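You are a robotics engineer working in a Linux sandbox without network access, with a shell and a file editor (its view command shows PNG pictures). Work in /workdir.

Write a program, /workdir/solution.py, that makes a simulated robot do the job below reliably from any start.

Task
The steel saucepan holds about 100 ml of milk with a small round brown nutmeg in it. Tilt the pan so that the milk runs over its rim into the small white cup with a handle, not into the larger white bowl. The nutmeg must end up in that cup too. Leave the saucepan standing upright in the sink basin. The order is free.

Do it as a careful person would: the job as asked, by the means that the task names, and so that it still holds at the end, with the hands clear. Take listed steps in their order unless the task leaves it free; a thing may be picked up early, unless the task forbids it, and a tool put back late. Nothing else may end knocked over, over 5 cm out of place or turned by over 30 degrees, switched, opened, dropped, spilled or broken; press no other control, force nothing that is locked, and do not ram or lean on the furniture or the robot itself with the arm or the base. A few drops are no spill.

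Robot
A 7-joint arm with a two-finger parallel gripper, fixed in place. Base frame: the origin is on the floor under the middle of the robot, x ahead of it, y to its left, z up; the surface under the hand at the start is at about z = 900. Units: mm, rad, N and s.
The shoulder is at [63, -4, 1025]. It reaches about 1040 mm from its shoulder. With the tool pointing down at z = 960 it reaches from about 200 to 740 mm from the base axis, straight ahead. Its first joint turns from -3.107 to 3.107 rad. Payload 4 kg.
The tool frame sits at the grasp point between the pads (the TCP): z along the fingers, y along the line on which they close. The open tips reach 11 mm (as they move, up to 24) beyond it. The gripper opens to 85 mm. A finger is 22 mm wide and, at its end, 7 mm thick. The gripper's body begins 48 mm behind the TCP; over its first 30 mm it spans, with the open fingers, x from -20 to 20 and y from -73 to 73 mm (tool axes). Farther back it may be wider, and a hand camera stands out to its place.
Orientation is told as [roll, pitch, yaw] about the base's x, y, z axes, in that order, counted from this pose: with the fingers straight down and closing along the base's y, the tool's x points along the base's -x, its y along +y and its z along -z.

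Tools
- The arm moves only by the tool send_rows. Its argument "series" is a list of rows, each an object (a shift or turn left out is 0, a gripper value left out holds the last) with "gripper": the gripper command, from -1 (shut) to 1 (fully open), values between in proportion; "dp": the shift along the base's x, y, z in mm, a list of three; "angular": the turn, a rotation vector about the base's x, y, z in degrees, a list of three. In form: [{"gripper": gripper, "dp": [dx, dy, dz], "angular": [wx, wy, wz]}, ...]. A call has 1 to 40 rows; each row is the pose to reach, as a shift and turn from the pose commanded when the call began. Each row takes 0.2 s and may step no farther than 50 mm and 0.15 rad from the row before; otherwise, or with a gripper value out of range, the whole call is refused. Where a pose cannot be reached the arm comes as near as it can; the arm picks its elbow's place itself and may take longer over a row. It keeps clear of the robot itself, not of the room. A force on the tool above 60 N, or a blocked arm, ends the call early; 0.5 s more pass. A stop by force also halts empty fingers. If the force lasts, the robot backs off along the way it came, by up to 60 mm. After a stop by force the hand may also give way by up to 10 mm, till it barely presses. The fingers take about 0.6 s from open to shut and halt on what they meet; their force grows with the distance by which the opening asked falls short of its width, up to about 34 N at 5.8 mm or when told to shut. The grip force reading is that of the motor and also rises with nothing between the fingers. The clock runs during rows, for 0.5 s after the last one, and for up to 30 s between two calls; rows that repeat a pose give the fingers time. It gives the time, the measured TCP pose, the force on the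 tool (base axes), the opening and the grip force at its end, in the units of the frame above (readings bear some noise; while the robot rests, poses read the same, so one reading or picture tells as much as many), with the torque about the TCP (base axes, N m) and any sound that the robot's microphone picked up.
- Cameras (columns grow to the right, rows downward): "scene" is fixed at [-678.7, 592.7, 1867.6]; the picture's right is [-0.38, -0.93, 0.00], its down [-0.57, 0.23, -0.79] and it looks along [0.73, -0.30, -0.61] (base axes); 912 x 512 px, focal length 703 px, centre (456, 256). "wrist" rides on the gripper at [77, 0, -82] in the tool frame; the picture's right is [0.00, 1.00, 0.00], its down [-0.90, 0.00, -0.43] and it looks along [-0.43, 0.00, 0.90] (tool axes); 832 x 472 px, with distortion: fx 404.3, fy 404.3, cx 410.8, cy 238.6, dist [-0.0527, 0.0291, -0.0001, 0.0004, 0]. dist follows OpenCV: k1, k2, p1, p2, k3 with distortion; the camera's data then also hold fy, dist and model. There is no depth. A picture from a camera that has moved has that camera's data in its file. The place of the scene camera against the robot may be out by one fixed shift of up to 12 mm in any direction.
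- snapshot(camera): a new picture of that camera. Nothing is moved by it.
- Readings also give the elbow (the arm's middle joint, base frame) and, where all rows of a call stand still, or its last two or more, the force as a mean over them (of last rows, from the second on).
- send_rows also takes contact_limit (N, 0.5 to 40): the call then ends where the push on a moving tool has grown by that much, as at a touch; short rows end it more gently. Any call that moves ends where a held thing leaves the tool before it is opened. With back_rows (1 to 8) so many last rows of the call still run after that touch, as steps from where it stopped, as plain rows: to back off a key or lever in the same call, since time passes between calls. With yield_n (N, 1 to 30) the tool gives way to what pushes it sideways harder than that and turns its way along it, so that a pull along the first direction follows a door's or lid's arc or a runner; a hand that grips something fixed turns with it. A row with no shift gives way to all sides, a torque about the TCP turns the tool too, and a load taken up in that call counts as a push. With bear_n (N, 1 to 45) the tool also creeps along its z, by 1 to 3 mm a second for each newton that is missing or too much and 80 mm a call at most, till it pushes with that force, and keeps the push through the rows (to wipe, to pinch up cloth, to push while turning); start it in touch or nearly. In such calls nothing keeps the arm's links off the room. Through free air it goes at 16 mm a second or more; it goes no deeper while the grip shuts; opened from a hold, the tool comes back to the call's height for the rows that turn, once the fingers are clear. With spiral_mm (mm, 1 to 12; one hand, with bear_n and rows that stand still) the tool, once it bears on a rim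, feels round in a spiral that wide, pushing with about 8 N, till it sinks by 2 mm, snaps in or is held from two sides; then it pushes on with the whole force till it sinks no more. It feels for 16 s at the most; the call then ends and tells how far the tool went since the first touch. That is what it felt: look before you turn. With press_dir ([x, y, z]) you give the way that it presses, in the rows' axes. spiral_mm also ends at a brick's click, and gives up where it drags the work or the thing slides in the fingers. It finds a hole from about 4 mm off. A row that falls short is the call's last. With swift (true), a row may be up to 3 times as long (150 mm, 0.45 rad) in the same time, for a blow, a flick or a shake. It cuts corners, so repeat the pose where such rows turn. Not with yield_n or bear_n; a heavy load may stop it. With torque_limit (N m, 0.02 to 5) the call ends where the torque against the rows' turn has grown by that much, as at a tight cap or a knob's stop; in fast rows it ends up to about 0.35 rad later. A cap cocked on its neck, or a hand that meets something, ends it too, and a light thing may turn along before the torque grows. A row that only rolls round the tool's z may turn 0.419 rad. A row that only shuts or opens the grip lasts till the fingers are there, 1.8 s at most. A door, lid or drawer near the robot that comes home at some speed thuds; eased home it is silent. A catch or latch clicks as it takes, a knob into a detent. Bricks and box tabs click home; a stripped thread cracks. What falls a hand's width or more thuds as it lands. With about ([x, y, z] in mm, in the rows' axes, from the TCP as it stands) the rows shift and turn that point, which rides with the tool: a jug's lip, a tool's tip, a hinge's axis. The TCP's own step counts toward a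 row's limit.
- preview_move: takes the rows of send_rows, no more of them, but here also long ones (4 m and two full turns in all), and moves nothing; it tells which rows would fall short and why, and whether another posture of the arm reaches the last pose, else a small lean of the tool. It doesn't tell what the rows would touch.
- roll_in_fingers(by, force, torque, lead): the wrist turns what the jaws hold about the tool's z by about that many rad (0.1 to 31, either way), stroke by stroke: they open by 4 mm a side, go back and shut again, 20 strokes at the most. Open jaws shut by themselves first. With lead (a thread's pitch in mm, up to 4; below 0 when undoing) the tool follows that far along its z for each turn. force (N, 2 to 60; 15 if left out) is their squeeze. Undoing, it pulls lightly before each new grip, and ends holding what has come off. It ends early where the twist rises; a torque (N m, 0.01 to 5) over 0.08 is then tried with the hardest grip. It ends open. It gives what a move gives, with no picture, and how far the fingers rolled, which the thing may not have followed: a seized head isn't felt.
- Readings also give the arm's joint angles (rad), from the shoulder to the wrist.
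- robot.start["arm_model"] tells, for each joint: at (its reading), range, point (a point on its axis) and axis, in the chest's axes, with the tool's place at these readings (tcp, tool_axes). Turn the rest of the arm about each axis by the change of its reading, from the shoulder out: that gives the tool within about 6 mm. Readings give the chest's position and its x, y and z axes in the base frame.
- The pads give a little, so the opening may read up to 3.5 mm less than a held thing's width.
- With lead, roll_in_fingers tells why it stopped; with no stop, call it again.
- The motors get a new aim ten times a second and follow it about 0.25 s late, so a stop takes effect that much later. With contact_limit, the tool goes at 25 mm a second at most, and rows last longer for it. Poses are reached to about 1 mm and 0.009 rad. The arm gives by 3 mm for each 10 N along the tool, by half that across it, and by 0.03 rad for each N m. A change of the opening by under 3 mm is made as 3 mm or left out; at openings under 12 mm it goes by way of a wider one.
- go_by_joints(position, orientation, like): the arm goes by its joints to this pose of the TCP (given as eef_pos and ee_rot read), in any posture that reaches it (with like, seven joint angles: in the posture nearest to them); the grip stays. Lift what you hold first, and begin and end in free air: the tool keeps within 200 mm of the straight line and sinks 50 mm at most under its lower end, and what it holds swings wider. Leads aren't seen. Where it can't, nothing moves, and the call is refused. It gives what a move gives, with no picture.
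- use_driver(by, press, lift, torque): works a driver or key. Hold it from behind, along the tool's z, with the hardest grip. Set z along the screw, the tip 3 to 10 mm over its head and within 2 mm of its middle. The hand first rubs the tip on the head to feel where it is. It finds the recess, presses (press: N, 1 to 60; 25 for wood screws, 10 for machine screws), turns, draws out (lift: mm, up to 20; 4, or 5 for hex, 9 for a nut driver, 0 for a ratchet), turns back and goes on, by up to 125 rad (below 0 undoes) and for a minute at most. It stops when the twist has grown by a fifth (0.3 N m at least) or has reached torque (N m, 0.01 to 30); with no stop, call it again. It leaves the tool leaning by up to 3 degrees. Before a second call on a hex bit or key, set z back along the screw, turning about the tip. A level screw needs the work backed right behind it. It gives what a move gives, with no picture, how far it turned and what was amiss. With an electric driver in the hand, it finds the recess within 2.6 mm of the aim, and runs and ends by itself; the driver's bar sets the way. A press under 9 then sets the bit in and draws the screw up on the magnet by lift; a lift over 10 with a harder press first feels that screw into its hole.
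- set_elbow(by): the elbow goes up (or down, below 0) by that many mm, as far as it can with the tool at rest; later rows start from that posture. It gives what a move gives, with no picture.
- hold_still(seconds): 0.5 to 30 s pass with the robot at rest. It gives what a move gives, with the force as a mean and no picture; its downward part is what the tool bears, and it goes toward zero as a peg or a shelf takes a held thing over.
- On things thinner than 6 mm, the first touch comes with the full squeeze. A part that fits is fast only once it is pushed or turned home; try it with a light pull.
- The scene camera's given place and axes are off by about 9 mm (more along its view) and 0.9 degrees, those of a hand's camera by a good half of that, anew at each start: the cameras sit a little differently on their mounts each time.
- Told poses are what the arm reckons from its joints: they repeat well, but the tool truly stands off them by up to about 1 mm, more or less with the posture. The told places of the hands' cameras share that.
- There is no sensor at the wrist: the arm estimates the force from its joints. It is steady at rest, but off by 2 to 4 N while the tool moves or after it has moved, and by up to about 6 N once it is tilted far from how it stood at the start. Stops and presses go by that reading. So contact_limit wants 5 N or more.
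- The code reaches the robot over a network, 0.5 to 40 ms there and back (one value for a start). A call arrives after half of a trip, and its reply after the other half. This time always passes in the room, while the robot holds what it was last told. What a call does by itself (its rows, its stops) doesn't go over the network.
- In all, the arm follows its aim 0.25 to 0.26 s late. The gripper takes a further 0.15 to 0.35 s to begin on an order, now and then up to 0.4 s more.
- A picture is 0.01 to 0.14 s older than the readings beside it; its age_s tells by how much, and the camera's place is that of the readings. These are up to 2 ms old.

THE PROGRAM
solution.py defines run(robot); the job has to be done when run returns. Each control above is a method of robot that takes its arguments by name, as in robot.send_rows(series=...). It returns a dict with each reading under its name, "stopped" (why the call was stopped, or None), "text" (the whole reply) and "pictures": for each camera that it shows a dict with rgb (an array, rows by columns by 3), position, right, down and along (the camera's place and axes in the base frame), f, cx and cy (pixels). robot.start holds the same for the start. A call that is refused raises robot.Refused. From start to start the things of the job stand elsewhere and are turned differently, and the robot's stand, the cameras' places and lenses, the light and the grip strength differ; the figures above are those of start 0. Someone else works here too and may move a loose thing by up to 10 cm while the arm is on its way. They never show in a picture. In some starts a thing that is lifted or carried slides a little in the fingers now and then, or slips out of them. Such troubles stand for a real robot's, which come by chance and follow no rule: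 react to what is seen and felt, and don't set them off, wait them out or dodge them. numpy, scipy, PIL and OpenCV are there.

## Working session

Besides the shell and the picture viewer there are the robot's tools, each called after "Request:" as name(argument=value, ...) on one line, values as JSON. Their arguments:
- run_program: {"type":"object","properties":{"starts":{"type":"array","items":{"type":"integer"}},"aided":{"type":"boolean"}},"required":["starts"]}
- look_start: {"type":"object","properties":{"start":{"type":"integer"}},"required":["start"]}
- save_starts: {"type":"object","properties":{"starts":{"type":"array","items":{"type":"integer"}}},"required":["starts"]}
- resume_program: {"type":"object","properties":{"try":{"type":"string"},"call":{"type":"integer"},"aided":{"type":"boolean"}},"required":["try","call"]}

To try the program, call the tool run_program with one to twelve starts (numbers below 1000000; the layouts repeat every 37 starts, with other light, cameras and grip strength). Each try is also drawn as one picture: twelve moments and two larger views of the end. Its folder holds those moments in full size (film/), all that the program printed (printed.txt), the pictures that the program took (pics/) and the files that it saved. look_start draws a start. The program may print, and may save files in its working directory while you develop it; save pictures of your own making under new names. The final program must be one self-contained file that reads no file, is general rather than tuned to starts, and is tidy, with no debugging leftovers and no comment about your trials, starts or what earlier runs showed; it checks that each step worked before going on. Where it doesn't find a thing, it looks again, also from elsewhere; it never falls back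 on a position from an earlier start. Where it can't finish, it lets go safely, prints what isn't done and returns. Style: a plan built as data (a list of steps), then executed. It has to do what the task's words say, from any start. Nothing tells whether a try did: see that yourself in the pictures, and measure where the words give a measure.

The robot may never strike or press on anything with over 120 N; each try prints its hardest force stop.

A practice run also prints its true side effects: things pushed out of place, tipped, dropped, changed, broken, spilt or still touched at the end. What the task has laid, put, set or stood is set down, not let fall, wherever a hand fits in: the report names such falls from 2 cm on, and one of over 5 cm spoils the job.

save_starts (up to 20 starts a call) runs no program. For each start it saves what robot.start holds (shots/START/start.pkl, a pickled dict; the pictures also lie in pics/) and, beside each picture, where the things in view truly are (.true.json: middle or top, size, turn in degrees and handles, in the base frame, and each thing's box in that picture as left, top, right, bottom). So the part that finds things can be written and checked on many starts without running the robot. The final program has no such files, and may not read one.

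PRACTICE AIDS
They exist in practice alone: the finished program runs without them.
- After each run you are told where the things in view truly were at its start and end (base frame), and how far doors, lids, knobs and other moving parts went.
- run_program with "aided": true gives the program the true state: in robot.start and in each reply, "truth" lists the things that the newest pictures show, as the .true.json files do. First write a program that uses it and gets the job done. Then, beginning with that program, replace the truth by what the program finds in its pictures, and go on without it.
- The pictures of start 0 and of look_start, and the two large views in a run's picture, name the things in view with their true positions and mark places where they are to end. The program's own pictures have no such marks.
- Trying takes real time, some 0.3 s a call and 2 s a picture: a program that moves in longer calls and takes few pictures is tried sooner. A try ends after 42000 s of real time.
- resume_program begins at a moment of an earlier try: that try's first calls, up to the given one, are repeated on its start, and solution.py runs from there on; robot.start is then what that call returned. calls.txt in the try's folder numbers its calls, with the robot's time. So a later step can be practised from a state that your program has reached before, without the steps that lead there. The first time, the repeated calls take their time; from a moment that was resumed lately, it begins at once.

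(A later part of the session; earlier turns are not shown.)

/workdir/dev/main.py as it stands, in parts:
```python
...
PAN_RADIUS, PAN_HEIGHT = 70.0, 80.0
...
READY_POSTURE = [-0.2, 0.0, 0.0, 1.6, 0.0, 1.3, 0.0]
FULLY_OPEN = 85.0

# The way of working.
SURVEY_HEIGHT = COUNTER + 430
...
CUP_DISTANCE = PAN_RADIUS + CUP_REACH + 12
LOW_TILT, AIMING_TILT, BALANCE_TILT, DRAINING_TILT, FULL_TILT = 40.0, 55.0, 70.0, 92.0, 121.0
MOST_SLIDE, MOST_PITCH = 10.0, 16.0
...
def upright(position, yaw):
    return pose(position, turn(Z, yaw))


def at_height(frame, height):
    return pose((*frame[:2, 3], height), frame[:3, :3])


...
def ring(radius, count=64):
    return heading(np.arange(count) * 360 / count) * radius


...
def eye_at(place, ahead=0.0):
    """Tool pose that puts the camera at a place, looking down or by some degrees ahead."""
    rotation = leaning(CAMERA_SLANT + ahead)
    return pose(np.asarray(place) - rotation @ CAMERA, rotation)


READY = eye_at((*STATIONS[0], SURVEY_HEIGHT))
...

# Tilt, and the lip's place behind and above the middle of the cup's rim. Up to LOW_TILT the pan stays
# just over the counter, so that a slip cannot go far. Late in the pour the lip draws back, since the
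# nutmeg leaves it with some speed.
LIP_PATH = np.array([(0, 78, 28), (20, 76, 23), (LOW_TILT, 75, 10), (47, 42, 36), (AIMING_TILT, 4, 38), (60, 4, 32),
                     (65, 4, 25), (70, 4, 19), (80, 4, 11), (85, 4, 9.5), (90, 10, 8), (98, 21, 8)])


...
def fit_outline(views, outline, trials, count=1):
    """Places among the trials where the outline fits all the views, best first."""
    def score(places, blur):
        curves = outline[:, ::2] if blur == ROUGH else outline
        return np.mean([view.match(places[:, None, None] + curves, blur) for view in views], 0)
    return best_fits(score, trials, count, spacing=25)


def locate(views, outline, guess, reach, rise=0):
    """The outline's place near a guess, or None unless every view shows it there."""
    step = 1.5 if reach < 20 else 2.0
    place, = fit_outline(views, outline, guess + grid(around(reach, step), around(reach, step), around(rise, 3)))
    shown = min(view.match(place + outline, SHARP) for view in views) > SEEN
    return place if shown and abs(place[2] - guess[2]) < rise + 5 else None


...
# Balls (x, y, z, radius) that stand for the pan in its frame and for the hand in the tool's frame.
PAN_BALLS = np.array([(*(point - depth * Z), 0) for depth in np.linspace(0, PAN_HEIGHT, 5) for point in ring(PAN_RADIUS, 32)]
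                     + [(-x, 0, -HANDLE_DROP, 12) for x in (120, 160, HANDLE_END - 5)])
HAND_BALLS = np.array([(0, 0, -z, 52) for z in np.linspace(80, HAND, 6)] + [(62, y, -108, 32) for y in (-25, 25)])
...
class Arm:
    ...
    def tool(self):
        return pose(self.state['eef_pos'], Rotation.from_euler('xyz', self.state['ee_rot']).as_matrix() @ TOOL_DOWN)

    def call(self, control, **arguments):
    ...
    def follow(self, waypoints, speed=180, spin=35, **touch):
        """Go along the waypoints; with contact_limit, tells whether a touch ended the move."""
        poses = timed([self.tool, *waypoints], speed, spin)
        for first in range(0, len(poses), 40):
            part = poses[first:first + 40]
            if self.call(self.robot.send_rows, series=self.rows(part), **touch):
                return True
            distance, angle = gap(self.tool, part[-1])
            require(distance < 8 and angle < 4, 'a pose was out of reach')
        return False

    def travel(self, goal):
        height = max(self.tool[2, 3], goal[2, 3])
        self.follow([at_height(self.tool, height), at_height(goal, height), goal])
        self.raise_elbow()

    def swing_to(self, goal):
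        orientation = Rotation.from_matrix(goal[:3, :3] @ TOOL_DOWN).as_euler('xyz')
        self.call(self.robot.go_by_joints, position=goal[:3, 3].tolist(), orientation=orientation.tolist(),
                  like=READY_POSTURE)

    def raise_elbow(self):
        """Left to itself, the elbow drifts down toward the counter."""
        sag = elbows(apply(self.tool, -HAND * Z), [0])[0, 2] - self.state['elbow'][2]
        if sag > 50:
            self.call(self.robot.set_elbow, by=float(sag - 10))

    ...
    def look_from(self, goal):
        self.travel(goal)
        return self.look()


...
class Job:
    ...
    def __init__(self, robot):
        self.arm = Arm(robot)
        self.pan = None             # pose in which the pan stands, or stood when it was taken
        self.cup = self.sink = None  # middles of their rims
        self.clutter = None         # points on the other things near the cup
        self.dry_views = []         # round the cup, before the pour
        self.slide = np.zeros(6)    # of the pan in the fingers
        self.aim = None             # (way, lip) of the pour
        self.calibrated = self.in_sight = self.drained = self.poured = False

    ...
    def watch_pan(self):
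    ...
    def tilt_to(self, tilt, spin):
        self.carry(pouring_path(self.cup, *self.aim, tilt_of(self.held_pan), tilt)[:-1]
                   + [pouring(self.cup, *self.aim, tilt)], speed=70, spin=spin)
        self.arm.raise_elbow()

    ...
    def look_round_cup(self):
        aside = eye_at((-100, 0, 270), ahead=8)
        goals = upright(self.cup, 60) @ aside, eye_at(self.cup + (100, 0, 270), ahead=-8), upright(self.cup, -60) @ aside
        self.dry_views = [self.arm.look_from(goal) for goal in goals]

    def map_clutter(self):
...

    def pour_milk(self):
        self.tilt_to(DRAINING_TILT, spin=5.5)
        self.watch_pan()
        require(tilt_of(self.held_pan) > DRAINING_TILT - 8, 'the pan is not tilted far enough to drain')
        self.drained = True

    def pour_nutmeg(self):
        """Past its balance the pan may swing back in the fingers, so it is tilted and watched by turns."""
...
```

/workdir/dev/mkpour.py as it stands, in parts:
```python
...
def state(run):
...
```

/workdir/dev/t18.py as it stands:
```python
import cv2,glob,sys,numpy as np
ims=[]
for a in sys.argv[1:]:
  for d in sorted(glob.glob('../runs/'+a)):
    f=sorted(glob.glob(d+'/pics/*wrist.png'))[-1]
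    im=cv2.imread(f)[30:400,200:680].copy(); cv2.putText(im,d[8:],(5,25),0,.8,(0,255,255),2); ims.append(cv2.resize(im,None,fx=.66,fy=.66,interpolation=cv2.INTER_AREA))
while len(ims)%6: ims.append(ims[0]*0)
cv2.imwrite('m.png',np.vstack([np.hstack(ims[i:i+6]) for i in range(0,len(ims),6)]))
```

Request:
resume_program(try="024_start139", call=79)

```text
start 139: the program ran to its end; ended at 151 s after 14 calls; force stops 0; side effects: none; picture: runs/025_start139/film.png
truly, at the start (base frame, mm): saucepan middle [350.0, 180.0, 940.0], turned 180.0 degrees; cup middle [401.0, -58.0, 935.0], turned -23.0 degrees; sink bowl inside top [490.0, 540.0, 732.0], turned -90.0 degrees; nutmeg middle [422.0, 180.0, 913.0], turned -90.0 degrees; soap dispenser pump middle [590.0, 40.0, 1058.0], slid to -0.0 (shut 0.0, open 13.0); soap dispenser middle [590.0, 30.0, 968.0], turned -90.0 degrees; bowl middle [550.0, -221.0, 949.0], turned -90.0 degrees; lid middle [650.0, 140.0, 984.0], turned -90.0 degrees; glass middle [535.0, -320.0, 964.0], turned -90.0 degrees; honey jar middle [650.0, 140.0, 944.0], turned -90.0 degrees; cutlery drawer middle [423.0, -34.0, 767.0], slid to 0.0 (shut 0.0, open 343.0)
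truly, at the end (base frame, mm): saucepan middle [350.0, 183.0, 940.0], turned -179.0 degrees; cup middle [401.0, -58.0, 935.0], turned -23.0 degrees; sink bowl inside top [490.0, 540.0, 732.0], turned -90.0 degrees; nutmeg middle [450.0, 139.0, 913.0], turned -24.0 degrees; soap dispenser pump middle [590.0, 40.0, 1058.0], slid to -0.0 (shut 0.0, open 13.0); soap dispenser middle [590.0, 30.0, 968.0], turned -90.0 degrees; bowl middle [550.0, -221.0, 949.0], turned -90.0 degrees; lid middle [650.0, 140.0, 984.0], turned -90.0 degrees; cutlery drawer middle [423.0, -34.0, 767.0], slid to 0.0 (shut 0.0, open 343.0); honey jar middle [650.0, 140.0, 944.0], turned -90.0 degrees; glass middle [535.0, -320.0, 964.0], turned -90.0 degrees; draining tray middle [610.0, -305.0, 917.0], turned -90.0 degrees; sponge middle [650.0, 250.0, 916.0]
truly, parts that move: soap dispenser pump slides from 0 (shut) to 13 (open) mm: -0 at the start, -0 to -0 on the way, -0 at the end; cutlery drawer slides from 0 (shut) to 343 (open) mm: 0 at the start, 0 to 0 on the way, 0 at the end; tap spout turns from 0 (shut) to 60 (open) degrees: 0 at the start, 0 to 0 on the way, 0 at the end; tap lever turns from 0 (shut) to 40 (open) degrees: 0 at the start, 0 to 0 on the way, 0 at the end; hob one zone key slides from 0 (shut) to 2 (open) mm: -0 at the start, -0 to -0 on the way, -0 at the end; second drawer slides from 0 (shut) to 343 (open) mm: 0 at the start, 0 to 0 on the way, 0 at the end
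```

Request:
resume_program(try="024_start135", call=78)

```text
start 135: the program ran to its end; ended at 153 s after 14 calls; force stops 0; side effects: none; picture: runs/026_start135/film.png
truly, at the start (base frame, mm): saucepan middle [400.0, 230.0, 940.0], turned 180.0 degrees; cup middle [400.0, -31.0, 935.0], turned -118.0 degrees; sink bowl inside top [540.0, 590.0, 732.0], turned -90.0 degrees; nutmeg middle [472.0, 230.0, 913.0], turned -90.0 degrees; soap dispenser pump middle [640.0, 90.0, 1058.0], slid to -0.0 (shut 0.0, open 13.0); soap dispenser middle [640.0, 80.0, 968.0], turned -90.0 degrees; lid middle [700.0, 190.0, 984.0], turned -90.0 degrees; honey jar middle [700.0, 190.0, 944.0], turned -90.0 degrees; sponge middle [700.0, 300.0, 916.0]; cutlery drawer middle [473.0, 16.0, 767.0], slid to 0.0 (shut 0.0, open 343.0); bowl middle [600.0, -171.0, 949.0], turned -90.0 degrees
truly, at the end (base frame, mm): saucepan middle [398.0, 230.0, 940.0], turned 179.0 degrees; cup middle [400.0, -31.0, 935.0], turned -118.0 degrees; sink bowl inside top [540.0, 590.0, 732.0], turned -90.0 degrees; nutmeg middle [500.0, 186.0, 913.0], turned -54.0 degrees; soap dispenser pump middle [640.0, 90.0, 1058.0], slid to -0.0 (shut 0.0, open 13.0); soap dispenser middle [640.0, 80.0, 968.0], turned -90.0 degrees; bowl middle [600.0, -171.0, 949.0], turned -90.0 degrees; cutlery drawer middle [473.0, 16.0, 767.0], slid to 0.0 (shut 0.0, open 343.0); lid middle [700.0, 190.0, 984.0], turned -90.0 degrees; glass middle [585.0, -270.0, 964.0], turned -90.0 degrees; honey jar middle [700.0, 190.0, 944.0], turned -90.0 degrees
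truly, parts that move: soap dispenser pump slides from 0 (shut) to 13 (open) mm: -0 at the start, -0 to -0 on the way, -0 at the end; cutlery drawer slides from 0 (shut) to 343 (open) mm: 0 at the start, 0 to 0 on the way, 0 at the end; tap spout turns from 0 (shut) to 60 (open) degrees: 0 at the start, 0 to 0 on the way, 0 at the end; tap lever turns from 0 (shut) to 40 (open) degrees: 0 at the start, 0 to 0 on the way, 0 at the end; hob one zone key slides from 0 (shut) to 2 (open) mm: -0 at the start, -0 to -0 on the way, -0 at the end; second drawer slides from 0 (shut) to 343 (open) mm: 0 at the start, 0 to 0 on the way, 0 at the end
```

Request:
resume_program(try="024_start131", call=79)

```text
start 131: the program ran to its end; ended at 154 s after 14 calls; force stops 0; side effects: none; picture: runs/027_start131/film.png
truly, at the start (base frame, mm): saucepan middle [350.0, 130.0, 940.0], turned 180.0 degrees; cup middle [346.0, -127.0, 935.0], turned -116.0 degrees; sink bowl inside top [490.0, 490.0, 732.0], turned -90.0 degrees; nutmeg middle [421.0, 130.0, 913.0], turned -90.0 degrees; soap dispenser pump middle [590.0, -10.0, 1058.0], slid to -0.0 (shut 0.0, open 13.0); bowl middle [550.0, -271.0, 949.0], turned -90.0 degrees; soap dispenser middle [590.0, -20.0, 968.0], turned -90.0 degrees; glass middle [535.0, -370.0, 964.0], turned -90.0 degrees; lid middle [650.0, 90.0, 984.0], turned -90.0 degrees; glass middle [535.0, -455.0, 964.0], turned -90.0 degrees; draining tray middle [610.0, -355.0, 917.0], turned -90.0 degrees; honey jar middle [650.0, 90.0, 944.0], turned -90.0 degrees
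truly, at the end (base frame, mm): saucepan middle [349.0, 128.0, 940.0], turned -179.0 degrees; cup middle [346.0, -127.0, 935.0], turned -116.0 degrees; sink bowl inside top [490.0, 490.0, 732.0], turned -90.0 degrees; nutmeg middle [458.0, 93.0, 913.0], turned -87.0 degrees; soap dispenser pump middle [590.0, -10.0, 1058.0], slid to -0.0 (shut 0.0, open 13.0); soap dispenser middle [590.0, -20.0, 968.0], turned -90.0 degrees; bowl middle [550.0, -271.0, 949.0], turned -90.0 degrees; lid middle [650.0, 90.0, 984.0], turned -90.0 degrees; glass middle [535.0, -370.0, 964.0], turned -90.0 degrees; honey jar middle [650.0, 90.0, 944.0], turned -90.0 degrees
truly, parts that move: soap dispenser pump slides from 0 (shut) to 13 (open) mm: -0 at the start, -0 to -0 on the way, -0 at the end; tap spout turns from 0 (shut) to 60 (open) degrees: 0 at the start, 0 to 0 on the way, 0 at the end; tap lever turns from 0 (shut) to 40 (open) degrees: 0 at the start, 0 to 0 on the way, 0 at the end
```

```bash
cd /workdir/dev && ls ../runs | tail -5 && python3 t18.py '025*' '026*' '027*'
```

```text
024_start142
024_start143
025_start139
026_start135
027_start131
```

View /workdir/dev/m.png

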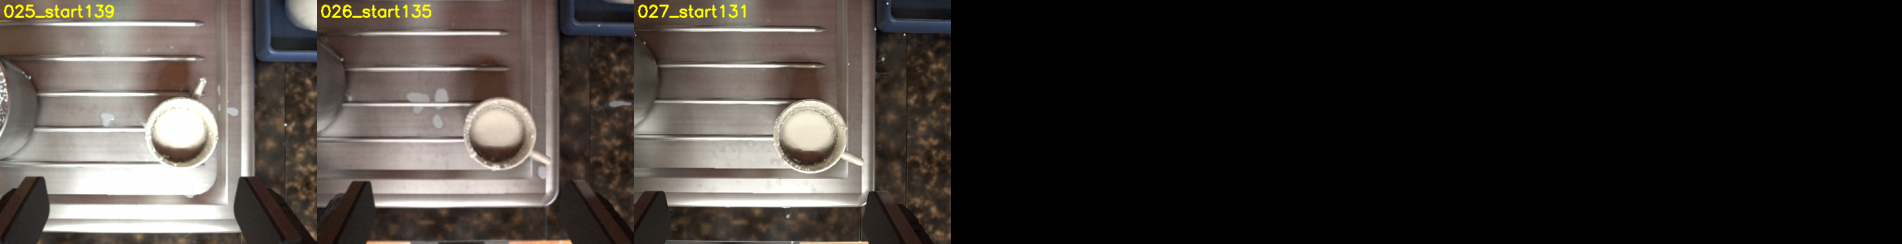

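```bash
cd /workdir/dev && cat > vB.py <<'EOF'
def variant(job):
    job.tilt_to(85, spin=9)
    job.arm.call(job.arm.robot.hold_still, seconds=2)
    job.watch_pan()
    job.tilt_to(92, spin=5)
    job.watch_pan()
    job.pour_nutmeg()
EOF
python3 mkpour.py vB.py >/dev/null
```

```text
(no output)
```

Request:
resume_program(try="024_start139", call=79)

```text
start 139: the program ran to its end; ended at 179 s after 33 calls; force stops 0; side effects: none; picture: runs/028_start139/film.png
truly, at the start (base frame, mm): saucepan middle [350.0, 180.0, 940.0], turned 180.0 degrees; cup middle [401.0, -58.0, 935.0], turned -23.0 degrees; sink bowl inside top [490.0, 540.0, 732.0], turned -90.0 degrees; nutmeg middle [422.0, 180.0, 913.0], turned -90.0 degrees; soap dispenser pump middle [590.0, 40.0, 1058.0], slid to -0.0 (shut 0.0, open 13.0); soap dispenser middle [590.0, 30.0, 968.0], turned -90.0 degrees; bowl middle [550.0, -221.0, 949.0], turned -90.0 degrees; lid middle [650.0, 140.0, 984.0], turned -90.0 degrees; glass middle [535.0, -320.0, 964.0], turned -90.0 degrees; honey jar middle [650.0, 140.0, 944.0], turned -90.0 degrees; cutlery drawer middle [423.0, -34.0, 767.0], slid to 0.0 (shut 0.0, open 343.0)
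truly, at the end (base frame, mm): saucepan middle [349.0, 183.0, 940.0], turned -179.0 degrees; cup middle [401.0, -58.0, 935.0], turned -23.0 degrees; sink bowl inside top [490.0, 540.0, 732.0], turned -90.0 degrees; soap dispenser pump middle [590.0, 40.0, 1058.0], slid to -0.0 (shut 0.0, open 13.0); soap dispenser middle [590.0, 30.0, 968.0], turned -90.0 degrees; bowl middle [550.0, -221.0, 949.0], turned -90.0 degrees; lid middle [650.0, 140.0, 984.0], turned -90.0 degrees; cutlery drawer middle [423.0, -34.0, 767.0], slid to 0.0 (shut 0.0, open 343.0); honey jar middle [650.0, 140.0, 944.0], turned -90.0 degrees; glass middle [535.0, -320.0, 964.0], turned -90.0 degrees; draining tray middle [610.0, -305.0, 917.0], turned -90.0 degrees; sponge middle [650.0, 250.0, 916.0]
truly, parts that move: soap dispenser pump slides from 0 (shut) to 13 (open) mm: -0 at the start, -0 to -0 on the way, -0 at the end; cutlery drawer slides from 0 (shut) to 343 (open) mm: 0 at the start, 0 to 0 on the way, 0 at the end; hob power key slides from 0 (shut) to 2 (open) mm: -0 at the start, -0 to -0 on the way, -0 at the end; second drawer slides from 0 (shut) to 343 (open) mm: 0 at the start, 0 to 0 on the way, 0 at the end; tap lever turns from 0 (shut) to 40 (open) degrees: 0 at the start, 0 to 0 on the way, 0 at the end
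```

Request:
resume_program(try="024_start135", call=78)

```text
start 135: the program ran to its end; ended at 177 s after 31 calls; force stops 0; side effects: none; picture: runs/029_start135/film.png
truly, at the start (base frame, mm): saucepan middle [400.0, 230.0, 940.0], turned 180.0 degrees; cup middle [400.0, -31.0, 935.0], turned -118.0 degrees; sink bowl inside top [540.0, 590.0, 732.0], turned -90.0 degrees; nutmeg middle [472.0, 230.0, 913.0], turned -90.0 degrees; soap dispenser pump middle [640.0, 90.0, 1058.0], slid to -0.0 (shut 0.0, open 13.0); soap dispenser middle [640.0, 80.0, 968.0], turned -90.0 degrees; lid middle [700.0, 190.0, 984.0], turned -90.0 degrees; honey jar middle [700.0, 190.0, 944.0], turned -90.0 degrees; sponge middle [700.0, 300.0, 916.0]; cutlery drawer middle [473.0, 16.0, 767.0], slid to 0.0 (shut 0.0, open 343.0); bowl middle [600.0, -171.0, 949.0], turned -90.0 degrees
truly, at the end (base frame, mm): saucepan middle [400.0, 230.0, 940.0], turned 179.0 degrees; cup middle [400.0, -31.0, 935.0], turned -118.0 degrees; sink bowl inside top [540.0, 590.0, 732.0], turned -90.0 degrees; soap dispenser pump middle [640.0, 90.0, 1058.0], slid to -0.0 (shut 0.0, open 13.0); soap dispenser middle [640.0, 80.0, 968.0], turned -90.0 degrees; bowl middle [600.0, -171.0, 949.0], turned -90.0 degrees; cutlery drawer middle [473.0, 16.0, 767.0], slid to 0.0 (shut 0.0, open 343.0); lid middle [700.0, 190.0, 984.0], turned -90.0 degrees; glass middle [585.0, -270.0, 964.0], turned -90.0 degrees; honey jar middle [700.0, 190.0, 944.0], turned -90.0 degrees
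truly, parts that move: soap dispenser pump slides from 0 (shut) to 13 (open) mm: -0 at the start, -0 to -0 on the way, -0 at the end; cutlery drawer slides from 0 (shut) to 343 (open) mm: 0 at the start, 0 to 0 on the way, 0 at the end; hob power key slides from 0 (shut) to 2 (open) mm: -0 at the start, -0 to -0 on the way, -0 at the end; hob minus key slides from 0 (shut) to 2 (open) mm: -0 at the start, -0 to -0 on the way, -0 at the end; second drawer slides from 0 (shut) to 343 (open) mm: 0 at the start, 0 to 0 on the way, 0 at the end
```

Request:
resume_program(try="024_start131", call=79)

```text
start 131: the program ran to its end; ended at 182 s after 33 calls; force stops 0; side effects: none; picture: runs/030_start131/film.png
truly, at the start (base frame, mm): saucepan middle [350.0, 130.0, 940.0], turned 180.0 degrees; cup middle [346.0, -127.0, 935.0], turned -116.0 degrees; sink bowl inside top [490.0, 490.0, 732.0], turned -90.0 degrees; nutmeg middle [421.0, 130.0, 913.0], turned -90.0 degrees; soap dispenser pump middle [590.0, -10.0, 1058.0], slid to -0.0 (shut 0.0, open 13.0); bowl middle [550.0, -271.0, 949.0], turned -90.0 degrees; soap dispenser middle [590.0, -20.0, 968.0], turned -90.0 degrees; glass middle [535.0, -370.0, 964.0], turned -90.0 degrees; lid middle [650.0, 90.0, 984.0], turned -90.0 degrees; glass middle [535.0, -455.0, 964.0], turned -90.0 degrees; draining tray middle [610.0, -355.0, 917.0], turned -90.0 degrees; honey jar middle [650.0, 90.0, 944.0], turned -90.0 degrees
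truly, at the end (base frame, mm): saucepan middle [348.0, 128.0, 940.0], turned 180.0 degrees; cup middle [346.0, -127.0, 935.0], turned -116.0 degrees; sink bowl inside top [490.0, 490.0, 732.0], turned -90.0 degrees; soap dispenser pump middle [590.0, -10.0, 1058.0], slid to -0.0 (shut 0.0, open 13.0); soap dispenser middle [590.0, -20.0, 968.0], turned -90.0 degrees; bowl middle [550.0, -271.0, 949.0], turned -90.0 degrees; lid middle [650.0, 90.0, 984.0], turned -90.0 degrees; glass middle [535.0, -370.0, 964.0], turned -90.0 degrees; honey jar middle [650.0, 90.0, 944.0], turned -90.0 degrees
truly, parts that move: soap dispenser pump slides from 0 (shut) to 13 (open) mm: -0 at the start, -0 to -0 on the way, -0 at the end
```

```bash
cd /workdir/dev && python3 t18.py '025*' '026*' '027*' '028*' '029*' '030*'
```

```text
(no output)
```

View /workdir/dev/m.png

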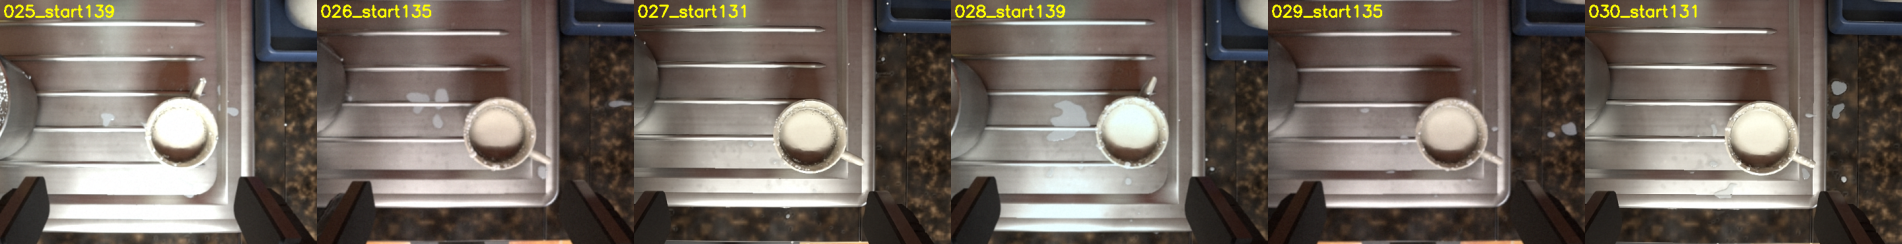

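```bash
cd /workdir/dev && cat > vC.py <<'EOF'
LIP_PATH = np.array([(0, 78, 28), (20, 76, 23), (LOW_TILT, 75, 10), (47, 42, 36), (AIMING_TILT, 4, 38), (60, 4, 32),
                     (65, 4, 25), (70, 4, 19), (80, 4, 11), (85, 4, 9.5), (95, 4, 8), (101, 19, 8)])
def variant(job):
    job.tilt_to(95, spin=7.5)
    job.arm.call(job.arm.robot.hold_still, seconds=2)
    job.watch_pan()
    job.pour_nutmeg()
EOF
python3 mkpour.py vC.py >/dev/null
```

```text
(no output)
```

Request:
resume_program(try="024_start139", call=79)

```text
start 139: the program ran to its end; ended at 175 s after 29 calls; force stops 0; side effects: none; picture: runs/031_start139/film.png
truly, at the start (base frame, mm): saucepan middle [350.0, 180.0, 940.0], turned 180.0 degrees; cup middle [401.0, -58.0, 935.0], turned -23.0 degrees; sink bowl inside top [490.0, 540.0, 732.0], turned -90.0 degrees; nutmeg middle [422.0, 180.0, 913.0], turned -90.0 degrees; soap dispenser pump middle [590.0, 40.0, 1058.0], slid to -0.0 (shut 0.0, open 13.0); soap dispenser middle [590.0, 30.0, 968.0], turned -90.0 degrees; bowl middle [550.0, -221.0, 949.0], turned -90.0 degrees; lid middle [650.0, 140.0, 984.0], turned -90.0 degrees; glass middle [535.0, -320.0, 964.0], turned -90.0 degrees; honey jar middle [650.0, 140.0, 944.0], turned -90.0 degrees; cutlery drawer middle [423.0, -34.0, 767.0], slid to 0.0 (shut 0.0, open 343.0)
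truly, at the end (base frame, mm): saucepan middle [350.0, 183.0, 940.0], turned -179.0 degrees; cup middle [401.0, -58.0, 935.0], turned -23.0 degrees; sink bowl inside top [490.0, 540.0, 732.0], turned -90.0 degrees; soap dispenser pump middle [590.0, 40.0, 1058.0], slid to -0.0 (shut 0.0, open 13.0); soap dispenser middle [590.0, 30.0, 968.0], turned -90.0 degrees; bowl middle [550.0, -221.0, 949.0], turned -90.0 degrees; lid middle [650.0, 140.0, 984.0], turned -90.0 degrees; cutlery drawer middle [423.0, -34.0, 767.0], slid to 0.0 (shut 0.0, open 343.0); honey jar middle [650.0, 140.0, 944.0], turned -90.0 degrees; glass middle [535.0, -320.0, 964.0], turned -90.0 degrees; sponge middle [650.0, 250.0, 916.0]; draining tray middle [610.0, -305.0, 917.0], turned -90.0 degrees
truly, parts that move: soap dispenser pump slides from 0 (shut) to 13 (open) mm: -0 at the start, -0 to -0 on the way, -0 at the end; cutlery drawer slides from 0 (shut) to 343 (open) mm: 0 at the start, 0 to 0 on the way, 0 at the end; hob power key slides from 0 (shut) to 2 (open) mm: -0 at the start, -0 to -0 on the way, -0 at the end; second drawer slides from 0 (shut) to 343 (open) mm: 0 at the start, 0 to 0 on the way, 0 at the end; tap lever turns from 0 (shut) to 40 (open) degrees: 0 at the start, 0 to 0 on the way, 0 at the end
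```

Request:
resume_program(try="024_start135", call=78)

```text
start 135: the program ran to its end; ended at 175 s after 29 calls; force stops 0; side effects: none; picture: runs/032_start135/film.png
truly, at the start (base frame, mm): saucepan middle [400.0, 230.0, 940.0], turned 180.0 degrees; cup middle [400.0, -31.0, 935.0], turned -118.0 degrees; sink bowl inside top [540.0, 590.0, 732.0], turned -90.0 degrees; nutmeg middle [472.0, 230.0, 913.0], turned -90.0 degrees; soap dispenser pump middle [640.0, 90.0, 1058.0], slid to -0.0 (shut 0.0, open 13.0); soap dispenser middle [640.0, 80.0, 968.0], turned -90.0 degrees; lid middle [700.0, 190.0, 984.0], turned -90.0 degrees; honey jar middle [700.0, 190.0, 944.0], turned -90.0 degrees; sponge middle [700.0, 300.0, 916.0]; cutlery drawer middle [473.0, 16.0, 767.0], slid to 0.0 (shut 0.0, open 343.0); bowl middle [600.0, -171.0, 949.0], turned -90.0 degrees
truly, at the end (base frame, mm): saucepan middle [399.0, 229.0, 940.0], turned 179.0 degrees; cup middle [400.0, -31.0, 935.0], turned -118.0 degrees; sink bowl inside top [540.0, 590.0, 732.0], turned -90.0 degrees; soap dispenser pump middle [640.0, 90.0, 1058.0], slid to -0.0 (shut 0.0, open 13.0); soap dispenser middle [640.0, 80.0, 968.0], turned -90.0 degrees; bowl middle [600.0, -171.0, 949.0], turned -90.0 degrees; cutlery drawer middle [473.0, 16.0, 767.0], slid to 0.0 (shut 0.0, open 343.0); lid middle [700.0, 190.0, 984.0], turned -90.0 degrees; glass middle [585.0, -270.0, 964.0], turned -90.0 degrees; honey jar middle [700.0, 190.0, 944.0], turned -90.0 degrees
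truly, parts that move: soap dispenser pump slides from 0 (shut) to 13 (open) mm: -0 at the start, -0 to -0 on the way, -0 at the end; cutlery drawer slides from 0 (shut) to 343 (open) mm: 0 at the start, 0 to 0 on the way, 0 at the end; hob power key slides from 0 (shut) to 2 (open) mm: -0 at the start, -0 to -0 on the way, -0 at the end; hob minus key slides from 0 (shut) to 2 (open) mm: -0 at the start, -0 to -0 on the way, -0 at the end; second drawer slides from 0 (shut) to 343 (open) mm: 0 at the start, 0 to 0 on the way, 0 at the end
```

Request:
resume_program(try="024_start131", call=79)

```text
start 131: the program ran to its end; ended at 178 s after 29 calls; force stops 0; side effects: none; picture: runs/033_start131/film.png
truly, at the start (base frame, mm): saucepan middle [350.0, 130.0, 940.0], turned 180.0 degrees; cup middle [346.0, -127.0, 935.0], turned -116.0 degrees; sink bowl inside top [490.0, 490.0, 732.0], turned -90.0 degrees; nutmeg middle [421.0, 130.0, 913.0], turned -90.0 degrees; soap dispenser pump middle [590.0, -10.0, 1058.0], slid to -0.0 (shut 0.0, open 13.0); bowl middle [550.0, -271.0, 949.0], turned -90.0 degrees; soap dispenser middle [590.0, -20.0, 968.0], turned -90.0 degrees; glass middle [535.0, -370.0, 964.0], turned -90.0 degrees; lid middle [650.0, 90.0, 984.0], turned -90.0 degrees; glass middle [535.0, -455.0, 964.0], turned -90.0 degrees; draining tray middle [610.0, -355.0, 917.0], turned -90.0 degrees; honey jar middle [650.0, 90.0, 944.0], turned -90.0 degrees
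truly, at the end (base frame, mm): saucepan middle [348.0, 128.0, 940.0], turned -180.0 degrees; cup middle [346.0, -127.0, 935.0], turned -116.0 degrees; sink bowl inside top [490.0, 490.0, 732.0], turned -90.0 degrees; soap dispenser pump middle [590.0, -10.0, 1058.0], slid to -0.0 (shut 0.0, open 13.0); soap dispenser middle [590.0, -20.0, 968.0], turned -90.0 degrees; bowl middle [550.0, -271.0, 949.0], turned -90.0 degrees; lid middle [650.0, 90.0, 984.0], turned -90.0 degrees; glass middle [535.0, -370.0, 964.0], turned -90.0 degrees; honey jar middle [650.0, 90.0, 944.0], turned -90.0 degrees
truly, parts that move: soap dispenser pump slides from 0 (shut) to 13 (open) mm: -0 at the start, -0 to -0 on the way, -0 at the end
```

```bash
cd /workdir/dev && python3 t18.py '028*' '029*' '030*' '031*' '032*' '033*'
```

```text
(no output)
```

View /workdir/dev/m.png

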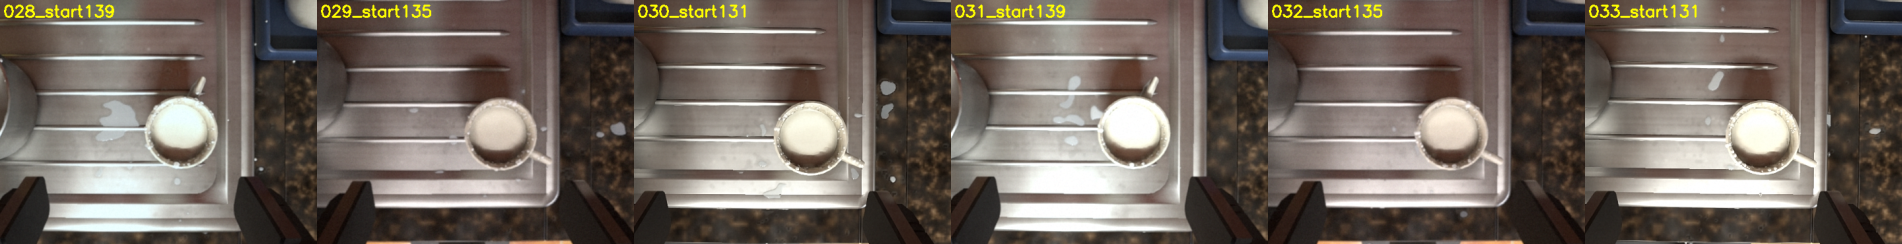

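```bash
cd /workdir/dev && cp main.py main_v3.py && python3 - <<'EOF'
s=open('main.py').read()
def rep(a,b):
    global s
    assert s.count(a)==1,(s.count(a),a)
    s=s.replace(a,b)
rep("FULL_TILT = 40.0, 55.0, 70.0, 92.0, 121.0","FULL_TILT = 40.0, 55.0, 70.0, 95.0, 121.0")
rep("""# Tilt, and the lip's place behind and above the middle of the cup's rim. Up to LOW_TILT the pan stays
# just over the counter, so that a slip cannot go far. Late in the pour the lip draws back, since the
# nutmeg leaves it with some speed.
LIP_PATH = np.array([(0, 78, 28), (20, 76, 23), (LOW_TILT, 75, 10), (47, 42, 36), (AIMING_TILT, 4, 38), (60, 4, 32),
                     (65, 4, 25), (70, 4, 19), (80, 4, 11), (85, 4, 9.5), (90, 10, 8), (98, 21, 8)])
""","""# Tilt, and the lip's place behind and above the middle of the cup's rim. Up to LOW_TILT the pan stays
# just over the counter, so that a slip cannot go far. Once the milk has drained the lip draws back,
# since the nutmeg leaves it with some speed.
LIP_PATH = np.array([(0, 78, 28), (20, 76, 23), (LOW_TILT, 75, 10), (47, 42, 36), (AIMING_TILT, 4, 38),
                     (60, 4, 32), (65, 4, 25), (70, 4, 19), (80, 4, 11), (DRAINING_TILT, 4, 8), (100, 20, 8)])
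""")
rep("""        self.tilt_to(DRAINING_TILT, spin=5.5)
""","""        self.tilt_to(DRAINING_TILT, spin=7.5)
        self.arm.call(self.arm.robot.hold_still, seconds=2)
""")
rep("""FULLY_OPEN = 85.0
""","""FIRST_JOINT_STOP = 3.0
FULLY_OPEN = 85.0
""")
rep("""    def travel(self, goal):
        height = max(self.tool[2, 3], goal[2, 3])
        self.follow([at_height(self.tool, height), at_height(goal, height), goal])
        self.raise_elbow()
""","""    def travel(self, goal, may_unwind=True):
        \"\"\"Take the empty hand up, across and down. On the way the first joint may wind round to its stop.\"\"\"
        height = max(self.tool[2, 3], goal[2, 3])
        try:
            self.follow([at_height(self.tool, height), at_height(goal, height), goal])
        except Trouble:
            if not may_unwind or abs(self.state['joint angles'][0]) < FIRST_JOINT_STOP:
                raise
            self.swing_to(READY)
            self.travel(goal, may_unwind=False)
        self.raise_elbow()
""")
rep("""PAN_BALLS = np.array([(*(point - depth * Z), 0) for depth in np.linspace(0, PAN_HEIGHT, 5) for point in ring(PAN_RADIUS, 32)]
""","""PAN_BALLS = np.array([(x, y, -depth, 0) for depth in np.linspace(0, PAN_HEIGHT, 5) for x, y, _ in ring(PAN_RADIUS, 32)]
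""")
rep("""        aside = eye_at((-100, 0, 270), ahead=8)
        goals = upright(self.cup, 60) @ aside, eye_at(self.cup + (100, 0, 270), ahead=-8), upright(self.cup, -60) @ aside
        self.dry_views = [self.arm.look_from(goal) for goal in goals]
""","""        \"\"\"Three views that show all of the counter round the cup, to compare with after the pour.\"\"\"
        near, far = eye_at((-100, 0, 270), ahead=8), eye_at((100, 0, 270), ahead=-8)
        self.dry_views = [self.arm.look_from(upright(self.cup, yaw) @ side)
                          for yaw, side in ((60, near), (0, far), (-60, near))]
""")
rep("""        self.pan = None             # pose in which the pan stands, or stood when it was taken
        self.cup = self.sink = None  # middles of their rims
        self.clutter = None         # points on the other things near the cup
        self.dry_views = []         # round the cup, before the pour
        self.slide = np.zeros(6)    # of the pan in the fingers
        self.aim = None             # (way, lip) of the pour
""","""        self.pan = None              # pose in which the pan stands, or stood when it was taken
        self.cup = self.sink = None  # middles of their rims
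        self.clutter = None          # points on the other things near the cup
        self.dry_views = []          # round the cup, before the pour
        self.slide = np.zeros(6)     # of the pan in the fingers
        self.aim = None              # (way, lip) of the pour
""")
rep("""        for first in range(0, len(poses), 40):
            part = poses[first:first + 40]
""","""        for first in range(0, len(poses), MOST_ROWS):
            part = poses[first:first + MOST_ROWS]
""")
rep("""FULLY_OPEN = 85.0
""","""FULLY_OPEN = 85.0
MOST_ROWS = 40
""")
open('main.py','w').write(s)
EOF
awk 'length>120{print FILENAME": "FNR": "length}' main.py; python3 -m pyflakes main.py 2>/dev/null; python3 -c "import ast;ast.parse(open('main.py').read())"; diff main_v3.py main.py | head -100; grep -n -i -E "trial|start [0-9]|run [0-9]|debug|truth" main.py | head -30
```

```text
34a35
> FIRST_JOINT_STOP = 3.0
35a37
> MOST_ROWS = 40
42c44
< LOW_TILT, AIMING_TILT, BALANCE_TILT, DRAINING_TILT, FULL_TILT = 40.0, 55.0, 70.0, 92.0, 121.0
---
> LOW_TILT, AIMING_TILT, BALANCE_TILT, DRAINING_TILT, FULL_TILT = 40.0, 55.0, 70.0, 95.0, 121.0
164,167c166,169
< # just over the counter, so that a slip cannot go far. Late in the pour the lip draws back, since the
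< # nutmeg leaves it with some speed.
< LIP_PATH = np.array([(0, 78, 28), (20, 76, 23), (LOW_TILT, 75, 10), (47, 42, 36), (AIMING_TILT, 4, 38), (60, 4, 32),
<                      (65, 4, 25), (70, 4, 19), (80, 4, 11), (85, 4, 9.5), (90, 10, 8), (98, 21, 8)])
---
> # just over the counter, so that a slip cannot go far. Once the milk has drained the lip draws back,
> # since the nutmeg leaves it with some speed.
> LIP_PATH = np.array([(0, 78, 28), (20, 76, 23), (LOW_TILT, 75, 10), (47, 42, 36), (AIMING_TILT, 4, 38),
>                      (60, 4, 32), (65, 4, 25), (70, 4, 19), (80, 4, 11), (DRAINING_TILT, 4, 8), (100, 20, 8)])
403c405
< PAN_BALLS = np.array([(*(point - depth * Z), 0) for depth in np.linspace(0, PAN_HEIGHT, 5) for point in ring(PAN_RADIUS, 32)]
---
> PAN_BALLS = np.array([(x, y, -depth, 0) for depth in np.linspace(0, PAN_HEIGHT, 5) for x, y, _ in ring(PAN_RADIUS, 32)]
532,533c534,535
<         for first in range(0, len(poses), 40):
<             part = poses[first:first + 40]
---
>         for first in range(0, len(poses), MOST_ROWS):
>             part = poses[first:first + MOST_ROWS]
540c542,543
<     def travel(self, goal):
---
>     def travel(self, goal, may_unwind=True):
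>         """Take the empty hand up, across and down. On the way the first joint may wind round to its stop."""
542c545,551
<         self.follow([at_height(self.tool, height), at_height(goal, height), goal])
---
>         try:
>             self.follow([at_height(self.tool, height), at_height(goal, height), goal])
>         except Trouble:
>             if not may_unwind or abs(self.state['joint angles'][0]) < FIRST_JOINT_STOP:
>                 raise
>             self.swing_to(READY)
>             self.travel(goal, may_unwind=False)
581c590
<         self.pan = None             # pose in which the pan stands, or stood when it was taken
---
>         self.pan = None              # pose in which the pan stands, or stood when it was taken
583,586c592,595
<         self.clutter = None         # points on the other things near the cup
<         self.dry_views = []         # round the cup, before the pour
<         self.slide = np.zeros(6)    # of the pan in the fingers
<         self.aim = None             # (way, lip) of the pour
---
>         self.clutter = None          # points on the other things near the cup
>         self.dry_views = []          # round the cup, before the pour
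>         self.slide = np.zeros(6)     # of the pan in the fingers
>         self.aim = None              # (way, lip) of the pour
754,756c763,766
<         aside = eye_at((-100, 0, 270), ahead=8)
<         goals = upright(self.cup, 60) @ aside, eye_at(self.cup + (100, 0, 270), ahead=-8), upright(self.cup, -60) @ aside
<         self.dry_views = [self.arm.look_from(goal) for goal in goals]
---
>         """Three views that show all of the counter round the cup, to compare with after the pour."""
>         near, far = eye_at((-100, 0, 270), ahead=8), eye_at((100, 0, 270), ahead=-8)
>         self.dry_views = [self.arm.look_from(upright(self.cup, yaw) @ side)
>                           for yaw, side in ((60, near), (0, far), (-60, near))]
831c841,842
<         self.tilt_to(DRAINING_TILT, spin=5.5)
---
>         self.tilt_to(DRAINING_TILT, spin=7.5)
>         self.arm.call(self.arm.robot.hold_still, seconds=2)
257:def best_fits(score, trials, count, spacing):
258:    """Search the trials roughly, then polish the best few; gives their values, best first.
260:    score(values, blur) rates rows of values. What all the trials agree on is left as it is.
262:    rough = np.concatenate([score(part, ROUGH) for part in np.array_split(trials, len(trials) // 2000 + 1)])
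263:    free = np.eye(trials.shape[1])[np.ptp(trials, axis=0) > 0]
268:        start = trials[rough.argmax()]
269:        rough[np.abs(trials - start).max(1) < spacing] = -1
276:def fit_outline(views, outline, trials, count=1):
277:    """Places among the trials where the outline fits all the views, best first."""
281:    return best_fits(score, trials, count, spacing=25)
294:    trials = grid(np.arange(150, 800, 3), np.arange(-500, 850, 3), [height])
295:    trials = trials[np.all([view.shows(view.project(trials)) for view in views], 0)]
296:    places = (locate(views, outline, guess, 12, rise) for guess in fit_outline(views, outline, trials, 3))
363:    trials = grid(np.arange(-4, 41), [0], np.arange(-27, 6, 1.5), np.arange(-16, 37, 2), [0], [0])
364:    braced = (np.abs(trials[:, 0] - 0.3 * np.maximum(trials[:, 3], 0)) < 9) & (trials[:, 2] > -22)
365:    for part in (trials[braced], trials[~braced]):
799:        trials = grid(*[around(5, 0.5)] * 3, [0], [0], [0])
800:        shift = best_fits(lambda slides, blur: held_match(view, slides, HELD_RIM, blur), trials, 3, spacing=2)[0]
```

```bash
cd /workdir/dev && python3 - <<'EOF'
import re
s=open('main.py').read()
s=re.sub(r'\btrials\b','guesses',s)
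def rep(a,b):
    global s
    assert s.count(a)==1,(s.count(a),a)
    s=s.replace(a,b)
rep("""    def pour_milk(self):
""","""    def pour_milk(self):
        \"\"\"Tilt the pan past level in one even move, and let the last of the milk run out.\"\"\"
""")
rep("> DRAINING_TILT - 8,","> DRAINING_TILT - 12,")
rep("""    places = (locate(views, outline, guess, 12, rise) for guess in fit_outline(views, outline, guesses, 3))
""","""    places = (locate(views, outline, rough, 12, rise) for rough in fit_outline(views, outline, guesses, 3))
""")
open('main.py','w').write(s)
EOF
awk 'length>120{print FILENAME": "FNR": "length}' main.py; grep -n guesses main.py | cut -c1-140; python3 -c "exec(open('main.py').read())" && cp main.py ../solution.py && md5sum main.py ../solution.py
```

```text
257:def best_fits(score, guesses, count, spacing):
258:    """Search the guesses roughly, then polish the best few; gives their values, best first.
260:    score(values, blur) rates rows of values. What all the guesses agree on is left as it is.
262:    rough = np.concatenate([score(part, ROUGH) for part in np.array_split(guesses, len(guesses) // 2000 + 1)])
263:    free = np.eye(guesses.shape[1])[np.ptp(guesses, axis=0) > 0]
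268:        start = guesses[rough.argmax()]
269:        rough[np.abs(guesses - start).max(1) < spacing] = -1
276:def fit_outline(views, outline, guesses, count=1):
277:    """Places among the guesses where the outline fits all the views, best first."""
281:    return best_fits(score, guesses, count, spacing=25)
294:    guesses = grid(np.arange(150, 800, 3), np.arange(-500, 850, 3), [height])
295:    guesses = guesses[np.all([view.shows(view.project(guesses)) for view in views], 0)]
296:    places = (locate(views, outline, rough, 12, rise) for rough in fit_outline(views, outline, guesses, 3))
363:    guesses = grid(np.arange(-4, 41), [0], np.arange(-27, 6, 1.5), np.arange(-16, 37, 2), [0], [0])
364:    braced = (np.abs(guesses[:, 0] - 0.3 * np.maximum(guesses[:, 3], 0)) < 9) & (guesses[:, 2] > -22)
365:    for part in (guesses[braced], guesses[~braced]):
799:        guesses = grid(*[around(5, 0.5)] * 3, [0], [0], [0])
800:        shift = best_fits(lambda slides, blur: held_match(view, slides, HELD_RIM, blur), guesses, 3, spacing=2)[0]
1506dd60aa37be9fbb78fa2b13172472  main.py
1506dd60aa37be9fbb78fa2b13172472  ../solution.py
```

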